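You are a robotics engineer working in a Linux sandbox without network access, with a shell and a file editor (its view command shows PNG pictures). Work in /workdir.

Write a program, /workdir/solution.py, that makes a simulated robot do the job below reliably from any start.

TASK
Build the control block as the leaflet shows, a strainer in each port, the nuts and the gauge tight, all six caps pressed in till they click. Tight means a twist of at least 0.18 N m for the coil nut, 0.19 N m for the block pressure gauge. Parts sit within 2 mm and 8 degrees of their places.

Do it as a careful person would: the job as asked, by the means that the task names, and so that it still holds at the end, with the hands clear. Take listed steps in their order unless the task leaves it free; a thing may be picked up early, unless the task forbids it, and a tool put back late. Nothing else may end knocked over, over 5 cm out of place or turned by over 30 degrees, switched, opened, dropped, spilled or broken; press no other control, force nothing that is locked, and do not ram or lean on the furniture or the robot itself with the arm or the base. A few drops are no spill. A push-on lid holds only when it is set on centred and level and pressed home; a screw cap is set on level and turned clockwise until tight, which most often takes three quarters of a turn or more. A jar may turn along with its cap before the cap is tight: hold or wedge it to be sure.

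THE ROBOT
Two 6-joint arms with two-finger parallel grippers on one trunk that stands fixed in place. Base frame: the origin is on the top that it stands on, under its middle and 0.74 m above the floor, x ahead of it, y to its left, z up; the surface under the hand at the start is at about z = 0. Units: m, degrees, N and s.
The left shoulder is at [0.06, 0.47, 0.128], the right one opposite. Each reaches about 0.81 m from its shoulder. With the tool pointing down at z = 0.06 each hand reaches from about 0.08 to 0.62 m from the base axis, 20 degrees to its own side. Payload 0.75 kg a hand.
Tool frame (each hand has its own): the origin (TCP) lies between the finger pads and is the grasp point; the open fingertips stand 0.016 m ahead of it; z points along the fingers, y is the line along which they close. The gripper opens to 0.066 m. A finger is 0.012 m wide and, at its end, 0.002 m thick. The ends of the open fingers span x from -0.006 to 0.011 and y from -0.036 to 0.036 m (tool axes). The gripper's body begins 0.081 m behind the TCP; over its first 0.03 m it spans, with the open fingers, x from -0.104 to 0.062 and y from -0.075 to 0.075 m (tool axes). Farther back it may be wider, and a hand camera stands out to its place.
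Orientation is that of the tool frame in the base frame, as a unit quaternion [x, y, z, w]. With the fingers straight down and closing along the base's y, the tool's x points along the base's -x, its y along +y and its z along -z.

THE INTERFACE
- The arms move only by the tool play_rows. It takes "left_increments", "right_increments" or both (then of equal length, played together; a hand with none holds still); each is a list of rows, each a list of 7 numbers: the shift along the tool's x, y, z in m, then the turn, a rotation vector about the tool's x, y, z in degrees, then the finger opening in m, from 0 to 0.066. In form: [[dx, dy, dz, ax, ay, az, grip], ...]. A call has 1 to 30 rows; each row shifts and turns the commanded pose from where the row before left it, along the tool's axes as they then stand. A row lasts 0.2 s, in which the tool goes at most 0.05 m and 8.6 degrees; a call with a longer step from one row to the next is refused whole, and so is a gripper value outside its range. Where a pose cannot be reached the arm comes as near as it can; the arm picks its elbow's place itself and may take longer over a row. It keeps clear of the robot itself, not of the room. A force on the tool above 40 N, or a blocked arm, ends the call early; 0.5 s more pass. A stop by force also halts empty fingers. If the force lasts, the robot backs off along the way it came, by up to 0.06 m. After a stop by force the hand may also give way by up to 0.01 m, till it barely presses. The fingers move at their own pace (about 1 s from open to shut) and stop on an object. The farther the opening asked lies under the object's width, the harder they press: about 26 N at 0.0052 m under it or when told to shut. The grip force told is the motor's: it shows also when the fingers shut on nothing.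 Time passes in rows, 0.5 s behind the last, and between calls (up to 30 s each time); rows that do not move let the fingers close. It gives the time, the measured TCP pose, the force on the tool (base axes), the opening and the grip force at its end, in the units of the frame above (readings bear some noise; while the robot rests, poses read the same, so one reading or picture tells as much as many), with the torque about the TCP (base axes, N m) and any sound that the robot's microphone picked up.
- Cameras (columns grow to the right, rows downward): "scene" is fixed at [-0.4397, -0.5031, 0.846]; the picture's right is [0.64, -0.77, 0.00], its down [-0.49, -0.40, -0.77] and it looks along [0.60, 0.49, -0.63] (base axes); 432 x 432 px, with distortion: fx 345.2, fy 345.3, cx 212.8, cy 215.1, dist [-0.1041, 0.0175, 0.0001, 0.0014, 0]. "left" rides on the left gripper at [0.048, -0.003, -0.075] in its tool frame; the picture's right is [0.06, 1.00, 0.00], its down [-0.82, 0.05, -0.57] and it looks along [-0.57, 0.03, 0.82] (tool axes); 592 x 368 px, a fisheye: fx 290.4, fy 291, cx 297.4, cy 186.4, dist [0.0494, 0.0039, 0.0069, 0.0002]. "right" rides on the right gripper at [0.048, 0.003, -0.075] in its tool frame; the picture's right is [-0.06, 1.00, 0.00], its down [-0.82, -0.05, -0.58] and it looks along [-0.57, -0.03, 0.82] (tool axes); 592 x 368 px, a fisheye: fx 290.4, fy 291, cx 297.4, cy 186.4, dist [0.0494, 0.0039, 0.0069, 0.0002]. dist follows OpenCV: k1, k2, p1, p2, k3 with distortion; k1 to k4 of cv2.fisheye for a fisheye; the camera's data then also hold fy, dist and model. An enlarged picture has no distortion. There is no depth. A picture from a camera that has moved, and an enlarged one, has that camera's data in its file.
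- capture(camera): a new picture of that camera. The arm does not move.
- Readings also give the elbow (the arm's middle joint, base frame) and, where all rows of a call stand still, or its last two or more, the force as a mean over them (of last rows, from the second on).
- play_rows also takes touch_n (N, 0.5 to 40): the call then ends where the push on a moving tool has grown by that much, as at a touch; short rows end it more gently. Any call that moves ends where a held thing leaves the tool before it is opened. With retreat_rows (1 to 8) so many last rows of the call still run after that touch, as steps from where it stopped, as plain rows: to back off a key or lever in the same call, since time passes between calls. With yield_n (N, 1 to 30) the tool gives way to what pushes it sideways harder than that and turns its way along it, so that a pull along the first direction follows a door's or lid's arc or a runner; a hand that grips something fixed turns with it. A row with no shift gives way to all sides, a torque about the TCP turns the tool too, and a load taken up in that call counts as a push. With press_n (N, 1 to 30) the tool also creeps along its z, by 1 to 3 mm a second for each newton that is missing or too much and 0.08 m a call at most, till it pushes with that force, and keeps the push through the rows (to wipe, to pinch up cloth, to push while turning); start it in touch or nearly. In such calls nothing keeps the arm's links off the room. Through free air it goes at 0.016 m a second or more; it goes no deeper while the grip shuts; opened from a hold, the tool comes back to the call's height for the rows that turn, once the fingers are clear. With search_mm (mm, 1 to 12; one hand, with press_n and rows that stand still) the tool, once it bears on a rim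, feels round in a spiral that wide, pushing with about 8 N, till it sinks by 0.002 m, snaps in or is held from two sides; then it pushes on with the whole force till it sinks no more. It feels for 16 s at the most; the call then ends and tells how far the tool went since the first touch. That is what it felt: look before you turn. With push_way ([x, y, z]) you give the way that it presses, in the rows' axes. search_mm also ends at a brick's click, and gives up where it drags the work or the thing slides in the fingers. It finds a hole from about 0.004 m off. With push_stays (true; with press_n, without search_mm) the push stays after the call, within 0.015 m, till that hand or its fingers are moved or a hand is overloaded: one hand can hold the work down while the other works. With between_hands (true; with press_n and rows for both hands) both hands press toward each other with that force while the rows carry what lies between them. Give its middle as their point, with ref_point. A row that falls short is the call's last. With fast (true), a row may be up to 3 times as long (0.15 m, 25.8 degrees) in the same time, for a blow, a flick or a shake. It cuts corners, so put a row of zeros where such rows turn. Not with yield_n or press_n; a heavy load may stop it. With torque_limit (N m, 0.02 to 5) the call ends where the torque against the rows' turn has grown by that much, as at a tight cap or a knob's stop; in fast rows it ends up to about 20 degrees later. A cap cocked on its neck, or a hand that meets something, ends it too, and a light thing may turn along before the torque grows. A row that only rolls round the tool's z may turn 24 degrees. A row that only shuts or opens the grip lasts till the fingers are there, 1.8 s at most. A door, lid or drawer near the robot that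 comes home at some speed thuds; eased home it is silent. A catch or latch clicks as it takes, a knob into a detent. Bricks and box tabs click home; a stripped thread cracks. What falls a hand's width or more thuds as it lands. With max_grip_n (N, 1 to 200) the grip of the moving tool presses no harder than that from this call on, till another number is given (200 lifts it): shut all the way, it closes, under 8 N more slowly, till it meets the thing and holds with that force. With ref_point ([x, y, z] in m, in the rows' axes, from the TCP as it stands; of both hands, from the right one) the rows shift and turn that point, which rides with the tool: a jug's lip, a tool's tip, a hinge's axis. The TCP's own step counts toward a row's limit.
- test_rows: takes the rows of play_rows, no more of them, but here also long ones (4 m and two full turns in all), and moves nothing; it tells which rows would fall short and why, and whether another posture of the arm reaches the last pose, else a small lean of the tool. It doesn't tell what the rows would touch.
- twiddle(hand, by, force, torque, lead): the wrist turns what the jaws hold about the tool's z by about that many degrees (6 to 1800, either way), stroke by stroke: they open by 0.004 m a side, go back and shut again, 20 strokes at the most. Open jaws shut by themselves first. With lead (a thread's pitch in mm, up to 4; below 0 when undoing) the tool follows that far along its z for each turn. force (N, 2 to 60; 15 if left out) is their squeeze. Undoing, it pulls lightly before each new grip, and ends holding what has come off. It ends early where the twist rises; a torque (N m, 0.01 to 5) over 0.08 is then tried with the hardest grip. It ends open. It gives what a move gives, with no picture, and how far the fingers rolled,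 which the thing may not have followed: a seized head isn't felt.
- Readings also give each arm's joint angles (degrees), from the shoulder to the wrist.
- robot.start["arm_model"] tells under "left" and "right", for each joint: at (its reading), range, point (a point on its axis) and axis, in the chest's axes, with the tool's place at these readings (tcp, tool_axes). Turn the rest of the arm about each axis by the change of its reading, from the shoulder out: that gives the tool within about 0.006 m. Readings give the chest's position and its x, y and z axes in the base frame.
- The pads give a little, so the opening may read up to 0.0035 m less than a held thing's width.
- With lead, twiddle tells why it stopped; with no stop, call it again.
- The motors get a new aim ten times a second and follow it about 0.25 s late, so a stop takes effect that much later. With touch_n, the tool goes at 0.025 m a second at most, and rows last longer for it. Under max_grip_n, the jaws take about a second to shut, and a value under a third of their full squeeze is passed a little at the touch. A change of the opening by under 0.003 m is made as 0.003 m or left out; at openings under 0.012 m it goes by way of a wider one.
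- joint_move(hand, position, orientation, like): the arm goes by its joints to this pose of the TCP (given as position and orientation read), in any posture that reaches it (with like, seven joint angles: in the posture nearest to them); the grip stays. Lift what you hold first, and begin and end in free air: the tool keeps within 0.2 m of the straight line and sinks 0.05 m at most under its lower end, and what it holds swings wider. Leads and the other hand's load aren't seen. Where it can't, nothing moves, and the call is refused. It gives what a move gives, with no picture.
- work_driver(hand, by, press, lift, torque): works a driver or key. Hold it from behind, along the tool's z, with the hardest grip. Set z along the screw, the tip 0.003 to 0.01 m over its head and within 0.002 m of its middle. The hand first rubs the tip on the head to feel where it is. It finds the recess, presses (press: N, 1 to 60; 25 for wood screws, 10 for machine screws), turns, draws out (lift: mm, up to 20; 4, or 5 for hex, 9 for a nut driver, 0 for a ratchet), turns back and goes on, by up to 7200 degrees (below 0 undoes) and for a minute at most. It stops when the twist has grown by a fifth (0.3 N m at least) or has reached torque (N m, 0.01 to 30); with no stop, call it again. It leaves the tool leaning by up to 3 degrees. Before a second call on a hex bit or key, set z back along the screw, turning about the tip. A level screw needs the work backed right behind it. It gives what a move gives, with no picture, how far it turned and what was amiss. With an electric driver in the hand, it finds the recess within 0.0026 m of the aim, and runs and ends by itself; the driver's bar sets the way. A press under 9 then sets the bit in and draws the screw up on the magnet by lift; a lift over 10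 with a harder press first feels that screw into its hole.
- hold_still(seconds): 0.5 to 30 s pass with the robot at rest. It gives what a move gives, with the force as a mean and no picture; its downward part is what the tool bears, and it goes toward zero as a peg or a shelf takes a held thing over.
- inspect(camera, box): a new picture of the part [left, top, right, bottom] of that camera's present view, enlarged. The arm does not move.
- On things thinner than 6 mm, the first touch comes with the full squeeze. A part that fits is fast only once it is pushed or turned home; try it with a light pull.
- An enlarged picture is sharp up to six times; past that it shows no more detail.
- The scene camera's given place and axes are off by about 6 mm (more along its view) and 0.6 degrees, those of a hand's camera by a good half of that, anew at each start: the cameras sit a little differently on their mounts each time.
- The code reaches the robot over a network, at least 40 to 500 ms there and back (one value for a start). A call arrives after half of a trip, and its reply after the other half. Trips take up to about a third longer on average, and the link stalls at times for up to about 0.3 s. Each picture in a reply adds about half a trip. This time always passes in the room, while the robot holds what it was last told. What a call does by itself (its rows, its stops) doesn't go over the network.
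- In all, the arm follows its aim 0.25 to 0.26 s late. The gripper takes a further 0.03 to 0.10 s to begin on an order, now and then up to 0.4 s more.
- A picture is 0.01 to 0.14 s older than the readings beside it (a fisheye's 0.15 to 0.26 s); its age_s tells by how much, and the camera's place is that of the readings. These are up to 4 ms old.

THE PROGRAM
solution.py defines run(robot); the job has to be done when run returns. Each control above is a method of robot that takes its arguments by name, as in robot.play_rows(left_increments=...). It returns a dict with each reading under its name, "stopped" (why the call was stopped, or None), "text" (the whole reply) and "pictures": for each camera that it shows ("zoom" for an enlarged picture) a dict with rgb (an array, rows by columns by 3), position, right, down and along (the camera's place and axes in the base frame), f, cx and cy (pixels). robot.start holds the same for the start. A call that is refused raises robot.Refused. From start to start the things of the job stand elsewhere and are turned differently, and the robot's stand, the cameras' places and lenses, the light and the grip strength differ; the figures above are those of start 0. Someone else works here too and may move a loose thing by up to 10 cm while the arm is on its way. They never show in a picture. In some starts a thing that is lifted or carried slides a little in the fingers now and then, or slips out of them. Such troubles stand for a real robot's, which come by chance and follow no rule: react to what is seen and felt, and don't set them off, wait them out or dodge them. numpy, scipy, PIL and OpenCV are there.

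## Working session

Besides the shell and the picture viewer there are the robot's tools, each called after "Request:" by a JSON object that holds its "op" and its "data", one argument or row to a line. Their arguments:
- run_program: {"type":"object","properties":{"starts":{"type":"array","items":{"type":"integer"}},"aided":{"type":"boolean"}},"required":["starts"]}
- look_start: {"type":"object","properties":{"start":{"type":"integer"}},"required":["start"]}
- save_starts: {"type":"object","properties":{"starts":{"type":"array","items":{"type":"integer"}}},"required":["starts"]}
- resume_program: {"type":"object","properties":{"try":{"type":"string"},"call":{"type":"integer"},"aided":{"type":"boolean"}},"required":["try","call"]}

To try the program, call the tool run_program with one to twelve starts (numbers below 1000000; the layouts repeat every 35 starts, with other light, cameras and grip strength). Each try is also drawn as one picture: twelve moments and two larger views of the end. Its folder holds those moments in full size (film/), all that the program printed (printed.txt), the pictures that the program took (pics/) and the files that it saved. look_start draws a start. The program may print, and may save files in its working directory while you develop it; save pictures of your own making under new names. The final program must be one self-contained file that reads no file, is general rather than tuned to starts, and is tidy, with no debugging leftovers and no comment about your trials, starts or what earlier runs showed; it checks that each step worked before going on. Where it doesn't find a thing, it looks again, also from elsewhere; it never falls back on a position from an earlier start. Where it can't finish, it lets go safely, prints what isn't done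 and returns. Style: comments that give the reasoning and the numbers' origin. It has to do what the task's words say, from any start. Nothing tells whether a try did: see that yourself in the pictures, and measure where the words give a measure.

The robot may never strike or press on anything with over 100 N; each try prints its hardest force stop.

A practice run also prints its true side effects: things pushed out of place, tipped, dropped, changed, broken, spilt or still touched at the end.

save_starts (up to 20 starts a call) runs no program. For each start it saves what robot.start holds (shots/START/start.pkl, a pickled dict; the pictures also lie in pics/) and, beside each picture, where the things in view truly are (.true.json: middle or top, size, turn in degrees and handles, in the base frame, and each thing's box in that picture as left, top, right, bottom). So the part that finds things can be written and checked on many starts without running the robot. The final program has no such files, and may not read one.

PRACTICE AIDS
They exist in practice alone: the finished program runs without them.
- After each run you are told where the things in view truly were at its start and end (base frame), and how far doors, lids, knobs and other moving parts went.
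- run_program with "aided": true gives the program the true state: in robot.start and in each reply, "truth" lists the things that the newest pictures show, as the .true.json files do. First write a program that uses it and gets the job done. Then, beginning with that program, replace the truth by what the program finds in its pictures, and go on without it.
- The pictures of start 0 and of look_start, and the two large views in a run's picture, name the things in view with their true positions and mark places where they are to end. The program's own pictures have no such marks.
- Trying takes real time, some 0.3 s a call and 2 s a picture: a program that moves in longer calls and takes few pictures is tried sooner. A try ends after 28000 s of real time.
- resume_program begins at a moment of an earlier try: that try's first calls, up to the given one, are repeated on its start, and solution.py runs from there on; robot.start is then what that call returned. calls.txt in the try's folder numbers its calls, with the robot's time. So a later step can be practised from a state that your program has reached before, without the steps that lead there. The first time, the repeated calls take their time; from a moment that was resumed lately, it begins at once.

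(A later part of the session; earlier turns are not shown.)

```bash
        while any(self.missing(shape) > 0 for shape in shapes) and (view := next(views, None)):
            self.update(view)

    def update(self, view):
        """Takes a view into the map of loose parts."""
        hidden = self.hidden(view)
        masks = colour_masks(view, hidden)
        found = find_parts(view, masks, hidden)
        for part in self.loose[:]:
            pixels, showing = part.showing(view, hidden)
            # From afar, the arm's remaining error may shift a small part's picture by half its size.
            if showing > 0.5 and unit(view.camera[:3, 3] - part.middle)[2] > 0.7:
                if masks["table"][cv2.dilate(np.uint8(pixels), np.ones((7, 7), np.uint8)) > hidden].mean() > 0.9:
                    self.loose.remove(part)
        for part in sorted(found, key=lambda part: part.weight):
            rivals = [other for other in self.loose
                      if norm((other.middle - part.middle)[:2]) < 0.55 * (other.shape.span + part.shape.span)]
            if all(other.weight * 0.8 < part.weight for other in rivals):
                self.loose = [other for other in self.loose if other not in rivals] + [part]
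E
python3 build.py && python3 - <<'E'
p='o.py'; s=open(p).read()
s=s.replace("class Stub: pass","class Stub:\n    base=np.eye(4); tool_at=Arm.tool_at")
s=s.replace("for k in ('hand','q','reading','width','offsets','mount','mount_doubt')})","for k in ('hand','q','reading','width','offsets','mount','mount_doubt','base') if k in r})")
s=s.replace("a.offsets,a.mount=cal['arms'][a.hand]; a.mount_doubt=.0015","a.offsets,a.mount,a.base=(*cal['arms'][a.hand],np.eye(4))[:3]; a.mount_doubt=.0015")
open(p,'w').write(s)
E
cat > t12.py <<'E'
# offline: recalibrate from recorded views, build the map, save benches for planner tests
from o import *
class FakeRobot:
    def __init__(s,n): s.start=pickle.load(open(f'/workdir/shots/{n}/start.pkl','rb'))
for s in map(int,sys.argv[1:]):
    t0=time.time(); b=Bench(FakeRobot(s)); A={a.hand:a for a in b.arms}; V=[]
    for i,r in enumerate(records(f'017_start{s}')[:35]):
        a=A[r['hand']]; a.q,a.reading,a.width=r['q'],r['reading'],r['width']; a.mount_doubt=.005 if i<19 else .0015
        pic=dict(r['pic'],rgb=cv2.imdecode(r['jpg'],1)); v=View(pic,a); v.rec=r; v.raw=pic['rgb']; V.append(v); b.wide[a]=v
        if i<19:
            fit=search_block(v) or fit_block(v,inv(v.camera)@b.block,.005,.02,(14,10,6,3,2)); b.calibration.add(v,fit)
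    b.fixtures=robot_solids()+block_solids(b.block); t1=time.time()
    b.scan=lambda *a,**k:iter(()); b.survey(V); del b.scan; TT=truth_of(V)
    E=[];wrong=[]
    for t in TT:
        p=min(b.loose,key=lambda p:norm(p.middle-t['centre']))
        if norm(p.middle-t['centre'])>.02 or p.shape is not NAMES[t['name']] or p.rest!=(p.shape is TERMINAL_CAP): wrong.append((t['name'],t['centre'],p.shape.name,p.rest,round(p.weight,2)))
        else: E.append((p.middle-t['centre'])[:2]*1e3)
    E=np.array(E)
    print(s,'%.0f+%.0fs'%(t1-t0,time.time()-t1),'chi %.0f'%(b.calibration.solve()**2).sum(),'missing',[b.missing(x) for x in SHAPES],'mean',E.mean(0),'dev %.1f'%np.abs(E-E.mean(0)).max(),'minw',np.sort([p.weight for p in b.loose])[:3],wrong,[(p.shape.name,p.middle.round(2),round(p.weight,2)) for p in b.loose if b.missing(p.shape)<0 and p.weight==min(q.weight for q in b.loose if q.shape is p.shape)])
    for v in b.wide.values(): v.rec=v.raw=None
    for a in b.arms: a.robot=None
    pickle.dump(b,open(f'/workdir/tmp/bench{s}.pkl','wb'))
E
cat >> o.py <<'E'
def _shape(n): return [s for s in SHAPES if s.name==n][0]
import copyreg
for c in (Turned,Coil): copyreg.pickle(c,lambda s:(_shape,(s.name,)))
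E
(python3 t12.py 0 1 3 4 5 8 > ../tmp/o1 2>&1 & python3 t12.py 10 11 14 15 16 18 > ../tmp/o2 2>&1; wait); cat ../tmp/o1 ../tmp/o2 | sed 's/np.float64//g' | cut -c1-400
```

```text
0 2+16s chi 74 missing [0, 0, 0, 0, 0, 0, 0] mean [0.05 3.73] dev 5.4 minw [1.33 1.43 1.68] [] []
1 2+17s chi 191 missing [0, 0, 0, 0, 0, -1, 0] mean [-0.6  -1.05] dev 3.4 minw [0.11 0.62 1.09] [] [('nut', array([0.65, 0.6 , 0.01]), (0.11))]
3 2+17s chi 93 missing [0, 0, 0, 0, 0, 0, 0] mean [-7.83  2.61] dev 3.6 minw [0.52 0.96 1.29] [] []
4 1+15s chi 42 missing [0, 0, 0, 0, 0, 0, 0] mean [1.2  0.77] dev 1.5 minw [1.14 1.32 1.79] [] []
5 2+12s chi 89 missing [0, 0, 0, 0, 0, 0, 0] mean [0.95 1.27] dev 1.3 minw [1.29 1.57 1.75] [] []
8 2+15s chi 107 missing [0, 0, 0, 0, 0, 0, 0] mean [ 4.9  -2.81] dev 4.2 minw [1.16 1.35 1.43] [] []
10 2+17s chi 196 missing [0, 0, 0, 0, 0, 0, 0] mean [5.16 1.94] dev 1.6 minw [1.48 1.5  1.69] [] []
11 2+18s chi 176 missing [0, 0, 0, 0, 0, 0, 0] mean [ 0.36 -3.9 ] dev 5.0 minw [1.41 1.43 1.73] [] []
14 2+14s chi 130 missing [0, 0, 0, 0, 0, 0, 0] mean [4.55 2.38] dev 5.2 minw [1.11 1.26 1.46] [] []
15 2+13s chi 154 missing [0, 0, 0, 0, 0, 0, 0] mean [ 1.38 -3.98] dev 3.1 minw [0.94 1.17 1.35] [] []
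16 2+16s chi 120 missing [0, 0, 0, 0, 0, 0, 0] mean [-1.42  3.06] dev 1.6 minw [1.06 1.22 1.33] [] []
18 2+17s chi 111 missing [0, 0, 0, 0, 0, 0, 0] mean [-6.25  2.67] dev 1.7 minw [1.29 1.5  1.63] [] []
```

```bash
cd /workdir && ls dev dev/src tmp runs | head -150 && wc -l dev/src/*.py
```

```text
dev:
__pycache__
ba0.py
ba1.py
build.py
fitter.py
geo.py
h.py
k1.py
k2.py
kin.py
lib.py
lib_v1.py
o.py
src
src_v1
t1.py
t10.py
t11.py
t12.py
t2.py
t3.py
t4.py
t5.py
t6.py
t7.py
t8.py
t9.py
vis0.py
x.py

dev/src:
10_geom.py
20_vision.py
25_parts.py
30_arm.py
40_room.py
50_detect.py
60_bench.py

runs:
002_start2
003_start2
004_start2
005_start2
006_start2
007_start4
007_start7
007_start9
008_start7
009_start2
010_start2
011_start2
012_start2
013_start2
014_start2
015_start2
016_start2
017_start0
017_start1
017_start10
017_start11
017_start14
017_start15
017_start16
017_start18
017_start3
017_start4
017_start5
017_start8

tmp:
a.png
a0.png
a10.png
b.png
ba0.pkl
ba1.pkl
bench0.pkl
bench1.pkl
bench10.pkl
bench11.pkl
bench14.pkl
bench15.pkl
bench16.pkl
bench18.pkl
bench3.pkl
bench4.pkl
bench5.pkl
bench8.pkl
cal_2.pkl
k1.pkl
lm1.pkl
lm11.pkl
lm3.pkl
lm8.pkl
o1
o2
  140 dev/src/10_geom.py
  303 dev/src/20_vision.py
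  134 dev/src/25_parts.py
  181 dev/src/30_arm.py
  153 dev/src/40_room.py
  161 dev/src/50_detect.py
  202 dev/src/60_bench.py
 1274 total
```

```bash
cd /workdir && cat dev/src/00*.py dev/src/10_geom.py dev/src/20_vision.py 2>/dev/null
```

```text
import functools
import itertools

import cv2
import numpy as np
from scipy.ndimage import gaussian_filter1d
from scipy.sparse.csgraph import dijkstra
from scipy.spatial.transform import Rotation

MM = 0.001
DEG = np.pi / 180
EX, EY, EZ = np.eye(3)
norm = np.linalg.norm


class Setback(Exception):
    """A step did not go as planned; the caller looks again and retries."""


# ---------------------------------------------------------------- poses (4 x 4 matrices, or stacks of them)

def about(axis, angle):
    i, j = (axis + 1) % 3, (axis + 2) % 3
    R = np.zeros(np.shape(angle) + (3, 3))
    R[..., axis, axis] = 1
    R[..., i, i] = R[..., j, j] = np.cos(angle)
    R[..., j, i] = np.sin(angle)
    R[..., i, j] = -R[..., j, i]
    return R


rx, ry, rz = (functools.partial(about, axis) for axis in range(3))


def turn(rotvec):
    return cv2.Rodrigues(np.array(rotvec, float))[0]


def rotvec(R):
    return Rotation.from_matrix(R[:3, :3]).as_rotvec()


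def pose(p=(0, 0, 0), R=np.eye(3)):
    T = np.zeros(max(np.shape(p)[:-1], R.shape[:-2]) + (4, 4))
    T[..., :3, :3], T[..., :3, 3], T[..., 3, 3] = R, p, 1
    return T


def inv(T):
    return pose(-T[:3, 3] @ T[:3, :3], T[:3, :3].T)


def apply(T, X):
    return np.asarray(X) @ T[:3, :3].T + T[:3, 3]


def nudge(x):
    """The pose made of a shift x[:3] and a rotation vector x[3:]."""
    return pose(x[:3], turn(x[3:]))


def offset(A, B):
    """Shift and rotation vector that lead from pose A to pose B, in A's axes."""
    D = inv(A) @ B
    return np.r_[D[:3, 3], rotvec(D)]


def moved(T, shift):
    return pose(T[..., :3, 3] + shift, T[..., :3, :3])


def pivoted(point, motion):
    """The motion, made about `point` instead of the origin."""
    return pose(point) @ motion @ pose(-np.asarray(point))


def unit(v):
    return np.asarray(v) / (norm(v, axis=-1, keepdims=True) + 1e-12)


def angle_between(a, b):
    return np.arccos(np.clip(unit(a) @ unit(b), -1, 1))


def swing(a, b):
    """The shortest rotation that takes direction a to direction b."""
    return turn(unit(np.cross(a, b)) * angle_between(a, b))


def heading(v):
    return np.arctan2(v[..., 1], v[..., 0])


def wrap(a):
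    return (a + np.pi) % (2 * np.pi) - np.pi


def downward(yaw, lean=0.0):
    """Fingers down; the camera looks towards `yaw`, and `lean` tips the fingers that way too."""
    return rz(yaw) @ ry(np.pi - lean)


# ---------------------------------------------------------------- arm kinematics
# Link lengths and joint ranges are those of robot.start["arm_model"]. The ranges keep a margin,
# and keep the elbow and the wrist from stretching out straight.

SIDE = {"left": -1.0, "right": 1.0}
UPPER_ARM, UPPER_ARM_BEND, FOREARM, HAND = 0.30592, 11.248 * DEG, 0.29986, 0.19972
JOINT_LOW = np.array([-170, -100, 19, -110, 12, -171]) * DEG
JOINT_HIGH = np.array([170, 68, 174, 110, 123, 171]) * DEG


def shoulder(hand):
    return np.array([0.06, -0.47 * SIDE[hand], 0.128])


def links(hand, q):
    """Elbow, wrist and tool pose for the joint angles q."""
    q = np.asarray(q).T
    waist = rz(q[0])
    elbow = shoulder(hand) + (waist @ ry(q[1] + UPPER_ARM_BEND))[..., 2] * UPPER_ARM
    fore = waist @ ry(q[1] + q[2])
    wrist = elbow + fore[..., 2] * FOREARM
    R = fore @ rz(q[3]) @ ry(q[4]) @ rz(q[5])
    return elbow, wrist, pose(wrist + R[..., 2] * HAND, R)


def forward(hand, q):
    return links(hand, q)[2]


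def inverse(hand, T):
    """Joint angles (elbow up) for a tool pose; a stretched arm if it is out of reach."""
    w = T[..., :3, 3] - T[..., :3, 2] * HAND - shoulder(hand)
    bend = np.arccos(np.clip(((w * w).sum(-1) - UPPER_ARM ** 2 - FOREARM ** 2) / (2 * UPPER_ARM * FOREARM), -1, 1))
    lift = (np.arctan2(norm(w[..., :2], axis=-1), w[..., 2])
            - np.arctan2(FOREARM * np.sin(bend), UPPER_ARM + FOREARM * np.cos(bend)))
    M = ry(-lift - bend) @ rz(-heading(w)) @ T[..., :3, :3]
    return np.stack([heading(w), lift - UPPER_ARM_BEND, bend + UPPER_ARM_BEND, heading(M[..., 2]),
                     np.arccos(np.clip(M[..., 2, 2], -1, 1)), np.arctan2(M[..., 2, 1], -M[..., 2, 0])], -1)
# ---------------------------------------------------------------- fitting outlines to pictures

# Weights of red, green and blue that make a picture's brightness, and its contrast to blue.
BRIGHT, WARM = np.full(3, 1 / 3), np.array([1.0, 0.0, -1.0])


class View:
    """An enlarged (pinhole) picture of a hand camera with the readings that belong to it."""

    def __init__(self, picture, arm):
        self.arm, self.q = arm, arm.q.copy()
        self.f, self.centre = picture["f"], np.array([picture["cx"], picture["cy"]])
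        self.told = inv(arm.reading) @ camera_pose(picture)
        self.rgb = cv2.GaussianBlur(np.asarray(picture["rgb"], np.uint8), (0, 0), 0.6)
        self.size = len(self.rgb)
        self.hidden = self.cover(finger_corners(arm.width, arm.mount_doubt), self.in_tool)

    @property
    def in_tool(self):
        return self.arm.mount @ self.told

    @property
    def camera(self):
        return self.arm.tool_at(self.q) @ self.in_tool

    def pixels(self, Y):
        return Y[..., :2] / Y[..., 2:] * self.f + self.centre

    def on_level(self, uv, z):
        """Where the rays through pixels meet the level z, and their depth there."""
        camera, uv = self.camera, np.asarray(uv)
        ray = np.concatenate([(uv - self.centre) / self.f, np.ones_like(uv[..., :1])], -1) @ camera[:3, :3].T
        depth = (z - camera[2, 3]) / np.minimum(ray[..., 2], -1e-6)
        return camera[:3, 3] + depth[..., None] * ray, depth

    def cover(self, lumps, camera):
        """The pixels that convex lumps (each given by its corners) cover, seen from `camera`."""
        mask, near, seen_from = np.zeros((self.size, self.size), np.uint8), 4 * MM, inv(camera)
        for corners in lumps:
            Y = apply(seen_from, corners)
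            a, b = Y[Y[:, 2] > near][:, None], Y[Y[:, 2] <= near]
            if len(a):
                cut = a + (b - a) * (a[..., 2:] - near) / (a[..., 2:] - b[:, 2:])
                uv = self.pixels(np.r_[a[:, 0], cut.reshape(-1, 3)])
                cv2.fillConvexPoly(mask, cv2.convexHull(np.round(uv * 4).astype(np.int32)), 1, cv2.LINE_8, 2)
        return mask


def camera_pose(picture):
    u, _, vt = np.linalg.svd(np.stack([picture["right"], picture["down"], picture["along"]], 1))
    return pose(picture["position"], u @ vt)


def finger_corners(width, grow):
    """The two wedge-shaped fingers in the tool frame, as measured in the hand cameras' pictures."""
    return [[(x * (half + grow), side * (width / 2 + y), z)
             for z, half, inner, outer in ((0.016 + grow, 0.005, 0.0, 0.003), (-0.045, 0.027, 0.006, 0.027))
             for x in (-1, 1) for y in (inner - grow, outer + grow)] for side in (-1, 1)]


class Outline:
    """Points on a thing's edges with their tangent, outward side, colour weights and polarity."""

    def __init__(self):
        self.pieces = []

    def add(self, points, along, outward, tint, sign):
        count = len(points)
        self.pieces.append((points, np.broadcast_to(along, (count, 3)), np.broadcast_to(outward, (count, 3)),
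                            np.broadcast_to(tint, (count, 3)), np.full(count, sign)))

    def circle(self, centre, radius, count, tint=BRIGHT, sign=0, slope=0.0):
        a = (np.arange(count) + 0.5) * 2 * np.pi / count
        out = np.stack([np.cos(a), np.sin(a), 0 * a], 1)
        self.add(np.asarray(centre) + radius * out, np.cross(EZ, out),
                 out * np.cos(slope) + EZ * np.sin(slope), tint, sign)

    def line(self, a, b, outward, count, tint=BRIGHT, sign=0):
        a, b = np.array(a, float), np.array(b, float)
        self.add(a + (np.arange(count)[:, None] + 0.5) / count * (b - a), unit(b - a), outward, tint, sign)

    def flanks(self, eye, foot, radius, height, count, tint=BRIGHT, sign=0):
        """The two lines where an upright cylinder's side turns away from the eye."""
        d = (eye - foot)[:2]
        if norm(d) > radius * 1.05:
            for side in (-1, 1):
                out = rz(heading(d) + side * np.arccos(radius / norm(d)))[:, 0]
                self.line(foot + out * radius, foot + out * radius + EZ * height, out, count, tint, sign)

    def arrays(self):
        return [np.concatenate(column) for column in zip(*self.pieces)]


def behind_box(eye, X, low, high):
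    d = X - eye
    d = np.where(np.abs(d) < 1e-9, 1e-9, d)
    t0, t1 = (np.array(low) - eye) / d, (np.array(high) - eye) / d
    return np.maximum(np.minimum(t0, t1).max(1), 0) < np.minimum(np.maximum(t0, t1).min(1), 1)


def behind_cylinder(eye, X, centre, radius, z0, z1):
    d = X - eye
    dz = np.where(np.abs(d[:, 2]) < 1e-9, 1e-9, d[:, 2])
    ta, tb = (z0 - eye[2]) / dz, (z1 - eye[2]) / dz
    first, last = np.maximum(np.minimum(ta, tb), 0), np.minimum(np.maximum(ta, tb), 1)
    e = eye[:2] - np.array(centre[:2])
    t = np.clip(-(d[:, :2] @ e) / ((d[:, :2] ** 2).sum(1) + 1e-12), first, last)
    return (first < last) & (norm(e + t[:, None] * d[:, :2], axis=1) < radius)


def edge_candidates(view, uv, normal, tint, sign, reach):
    """Offsets (px) and strengths of the three best edges across each outline point."""
    s = np.arange(-reach - 3, reach + 3.01, 0.5, dtype=np.float32)
    sideways = normal[:, ::-1] * [-1, 1]
    profile = 0
    for k in (-1.5, 0, 1.5):
        at = (uv[:, None] + s[:, None] * normal[:, None] + k * sideways[:, None]).astype(np.float32)
        profile = profile + cv2.remap(view.rgb, at, None, cv2.INTER_LINEAR, borderMode=cv2.BORDER_REPLICATE) / 3
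    profile = (profile * tint[:, None]).sum(2)
    drop = -2 * gaussian_filter1d(profile, 1.4, axis=1, order=1)
    drop = np.where(sign[:, None] == 0, np.abs(drop), drop * sign[:, None])
    a, b, c = drop[:, 5:-7], drop[:, 6:-6], drop[:, 7:-5]
    peak = np.where((b > a) & (b >= c) & (b > 2.0), b, 0)
    best = np.argsort(-peak, 1)[:, :3]
    a, b, c, peak = (np.take_along_axis(m, best, 1) for m in (a, b, c, peak))
    return s[6:-6][best] + 0.25 * (a - c) / np.minimum(a - 2 * b + c, -1e-6) * (peak > 0), peak


def visible_outline(view, outline, T):
    X, along, outward, tint, sign = outline(inv(T)[:3, 3])
    ahead = apply(T, X)[:, 2] > 0.02
    X, along, outward, tint, sign = (a[ahead] for a in (X, along, outward, tint, sign))
    uv = view.pixels(apply(T, X))
    normal = unit(view.pixels(apply(T, X + 1e-4 * along)) - uv)[:, ::-1] * [1, -1]
    normal *= np.sign(((view.pixels(apply(T, X + 1e-4 * outward)) - uv) * normal).sum(1))[:, None]
    at = np.clip(uv, 0, view.size - 1).astype(int)
    seen = (uv > 5).all(1) & (uv < view.size - 6).all(1) & (view.hidden[at[:, 1], at[:, 0]] == 0)
    return X[seen], uv[seen], normal[seen], tint[seen], sign[seen]


class Fit:
    """Moves a model until its outline lies on the picture's edges.

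    placing(x) is the model's pose in the camera's frame and `spread` the doubt in each number of
    x. The search across the outline narrows through `reaches` (px). `share` is the part of the
    outline that ends within a pixel of an edge, `information` the weight of the result.
    """

    def __init__(self, view, outline, placing, spread, reaches, slack=1.0):
        spread = np.asarray(spread, float)
        self.x, self.count, self.share, self.score = np.zeros(len(spread)), 0, 0.0, 0.0
        for reach in reaches:
            self.T = placing(self.x)
            X, uv, normal, tint, sign = visible_outline(view, outline, self.T)
            if len(X) < 8:
                return
            found, strength = edge_candidates(view, uv, normal, tint, sign, reach)
            J = np.array([((view.pixels(apply(placing(self.x + d), X)) - uv) * normal).sum(1) / 1e-5
                          for d in np.eye(len(spread)) * 1e-5]).T
            trust = strength / (strength + 8) * np.sqrt(strength / (strength.max(1, keepdims=True) + 1e-6))
            step = np.zeros(len(spread))
            for sigma in np.geomspace(reach / 1.5, max(reach / 5, 0.45 * slack), 6):
                w = trust * np.exp(-0.5 * ((found - (J @ step)[:, None]) / sigma) ** 2)
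                w /= (w.sum(1, keepdims=True) + 0.1) * 4 * sigma ** 2
                self.information = J.T @ (J * w.sum(1)[:, None])
                step = np.linalg.solve(self.information + np.diag(spread ** -2),
                                       J.T @ (w * found).sum(1) - self.x / spread ** 2)
            self.x = self.x + step
        self.T = placing(self.x)
        gap = np.where(strength > 3, np.abs(found - (J @ step)[:, None]), 99).min(1) / slack
        self.count, self.share = int((gap < 1).sum()), float((gap < 1).mean())
        self.score = float(np.exp(-gap ** 2).mean())


# ---------------------------------------------------------------- the block
# Measured in hand-camera pictures; origin under the body's middle, x from the ports to the rail.

BLOCK_TOP, STEM_TOP = 0.056, 0.127
PORTS = [np.array([-0.036, -0.0024 + 0.065 * k, BLOCK_TOP]) for k in (1, 0, -1)]
STEMS = [np.array([0.0252, 0.0302 + 0.065 * k, BLOCK_TOP]) for k in (1, 0, -1)]
GAUGE_HOLE = np.array([0.025, -0.102, BLOCK_TOP])
HOLES = np.array(PORTS + [GAUGE_HOLE])


def block_outline(eye):
    edges, chamfer = Outline(), 1.1 * MM
    for port in PORTS:
        edges.circle(port, 0.0072, 24, BRIGHT, -1)
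    edges.circle(GAUGE_HOLE, 0.00645, 24, BRIGHT, -1)
    for stem in STEMS:
        edges.circle((*stem[:2], STEM_TOP), 0.00645, 16, BRIGHT, 1)
        edges.flanks(eye, stem + EZ * 0.012, 0.0065, 0.039, 8)
    for axis, side in itertools.product((0, 1), (-1, 1)):
        out, along, count = side * np.eye(3)[axis], np.eye(3)[1 - axis], (50, 20)[axis]
        half, length = (0.055, 0.135)[axis], (0.129, 0.049)[axis]
        beyond = (eye @ out - half) / (eye[2] - BLOCK_TOP)
        middle = (out * (half - chamfer) + EZ * BLOCK_TOP if beyond < -1
                  else out * half + EZ * (BLOCK_TOP - chamfer if beyond < 0 else 0.012))
        edges.line(middle - along * length, middle + along * length, out, count, WARM, 1)
        half, length = (0.0649, 0.1598)[axis], (0.156, 0.061)[axis]
        middle = out * half + EZ * (0.012 if eye @ out < half else 0)
        edges.line(middle - along * length, middle + along * length, out, count, BRIGHT, -1)
    for x, y in itertools.product((-0.054, 0.054), (-0.149, 0.149)):
        edges.circle((x, y, 0.012), 0.0075, 12, BRIGHT, 1)
    if eye[0] < 0.036:
        edges.line((0.0461, -0.059, BLOCK_TOP), (0.0461, 0.1247, BLOCK_TOP), -EX, 30, BRIGHT, -1)
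    columns = edges.arrays()
    X = columns[0] + unit(eye - columns[0]) * 0.003
    hidden = (behind_box(eye, X, (-0.0535, -0.1335, 0), (0.0535, 0.1335, BLOCK_TOP - 0.0002))
              | behind_box(eye, X, (0.0464, -0.06, 0), (0.05, 0.126, 0.079)))
    for stem in STEMS:
        hidden |= behind_cylinder(eye, X, stem, 0.0062, 0, STEM_TOP - 0.0003)
        hidden |= behind_cylinder(eye, X, stem, 0.015, 0, BLOCK_TOP + 0.007)
    return [column[~hidden] for column in columns]


def fit_block(view, guess, shift, tilt, reaches):
    """Fits the block, starting from its pose `guess` in the camera's frame."""
    pivot = pose((0, 0, 0.15))
    rest = inv(pivot) @ guess
    fit = Fit(view, block_outline, lambda x: pivot @ nudge(x) @ rest, [shift] * 3 + [tilt] * 3, reaches)
    fit.pivot = pivot
    return fit


def search_block(view):
    """Finds the block without a prior: any two dark ellipses may be two of its four holes."""
    bright = view.rgb.mean(2).astype(np.uint8)
    dark = bright < 0.45 * cv2.morphologyEx(bright, cv2.MORPH_CLOSE, np.ones((61, 61), np.uint8))
    holes = []
    for contour in cv2.findContours(dark.astype(np.uint8), cv2.RETR_LIST, cv2.CHAIN_APPROX_NONE)[0]:
        if len(contour) >= 16:
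            uv, (short, long), _ = cv2.fitEllipse(contour)
            place, depth = view.on_level(uv, BLOCK_TOP)
            if (short > 4 and abs(cv2.contourArea(contour) / (np.pi * short * long / 4) - 1) < 0.06
                    and 0.008 < np.sqrt(short * long) * depth / view.f < 0.02):
                holes.append(place)
    guesses = []
    for (a, b), (m, n) in itertools.product(itertools.combinations(holes, 2), itertools.permutations(HOLES, 2)):
        yaw = wrap(heading(b - a) - heading(n - m))
        if abs(norm(a - b) / norm(m - n) - 1) < 0.12 and abs(yaw) < 40 * DEG:  # the ports face the robot
            T = pose((a + b) / 2 - rz(yaw) @ (m + n) / 2, rz(yaw))
            gaps = norm(apply(T, HOLES)[:, None] - holes, axis=2).min(1)
            guesses.append((np.minimum(gaps, 0.02).sum(), T))
    best = None
    for _, T in sorted(guesses, key=lambda guess: guess[0])[:12]:
        fit = fit_block(view, inv(view.camera) @ T, 0.02, 0.06, (14, 10, 6, 3, 2))
        if best is None or fit.count > best.count:
            best = fit
        if best.share > 0.8 and best.count > 120:
            break
    return best if best is not None and best.share > 0.65 and best.count > 100 else None


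class Calibration:
    """Explains all sightings of the block by its place and by errors in each arm.

    The task tells that a hand lies some millimetres and 2 to 6 degrees from its reading, and that
    a camera is a little off its mount. An offset in each joint, of the camera and of the arm's
    base account for that to about 0.2 mm; ARM_SPREAD is how large these are expected to be.
    """
    ARM_SPREAD = np.r_[np.array([1, 1, 1.5, 3, 3, 3]) * DEG, [3.5 * MM] * 3, [0.35 * DEG] * 3,
                       [5 * MM, 5 * MM, 2.5 * MM], [0.45 * DEG] * 2]
    NOISE = np.diag(np.r_[[0.15 * MM] * 3, [0.04 * DEG] * 3] ** 2)
    FOOT = 0.7 * MM  # the origin of the block's outline lies that far over the table

    def __init__(self, arms):
        self.arms, self.sightings, self.block = arms, [], None
        self.x = np.zeros(3 + len(self.ARM_SPREAD) * len(arms))

    def add(self, view, fit):
        doubt = np.linalg.inv(fit.information + np.eye(6)) + self.NOISE
        self.sightings.append((view.arm, view.q, view.told @ fit.pivot,
                               inv(fit.T) @ fit.pivot, np.linalg.cholesky(np.linalg.inv(doubt)).T))
        if self.block is None:
            block = view.camera @ fit.T
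            self.x[:3] = *block[:2, 3], heading(block[:, 0])
        errors = norm(self.solve()[-6 * len(self.sightings):].reshape(-1, 6), axis=1)
        if errors.max() > 12:  # far beyond the noise: that outline was fitted wrongly
            del self.sightings[errors.argmax()]
            self.solve()

    def solve(self):
        for _ in range(4):
            misfit = self.misfit(self.x)
            J = np.array([self.misfit(self.x + d) - misfit for d in np.eye(len(self.x)) * 1e-6]).T / 1e-6
            step = np.linalg.lstsq(J, -misfit, rcond=None)[0]
            self.x = self.x + step
            if np.abs(step).max() < 0.003:
                break
        return self.misfit(self.x)

    def misfit(self, x):
        """Hands the errors x to the arms and returns how badly they fit the priors and sightings."""
        self.block, errors = pose((*x[:2], self.FOOT), rz(x[2])), x[3:].reshape(len(self.arms), -1)
        for arm, error in zip(self.arms, errors):
            arm.offsets, arm.mount = error[:6], pivoted(arm.lens[:3, 3], nudge(error[6:12]))
            arm.base = pivoted(shoulder(arm.hand) * (1, 1, 0), nudge(np.r_[error[12:], 0]))
        rows = [(errors / self.ARM_SPREAD).ravel()]
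        for arm, q, told, seen, weight in self.sightings:
            D = inv(self.block @ seen) @ arm.tool_at(q) @ arm.mount @ told
            rows.append(weight @ np.r_[D[:3, 3], cv2.Rodrigues(D[:3, :3])[0].ravel()])
        return np.concatenate(rows)
```

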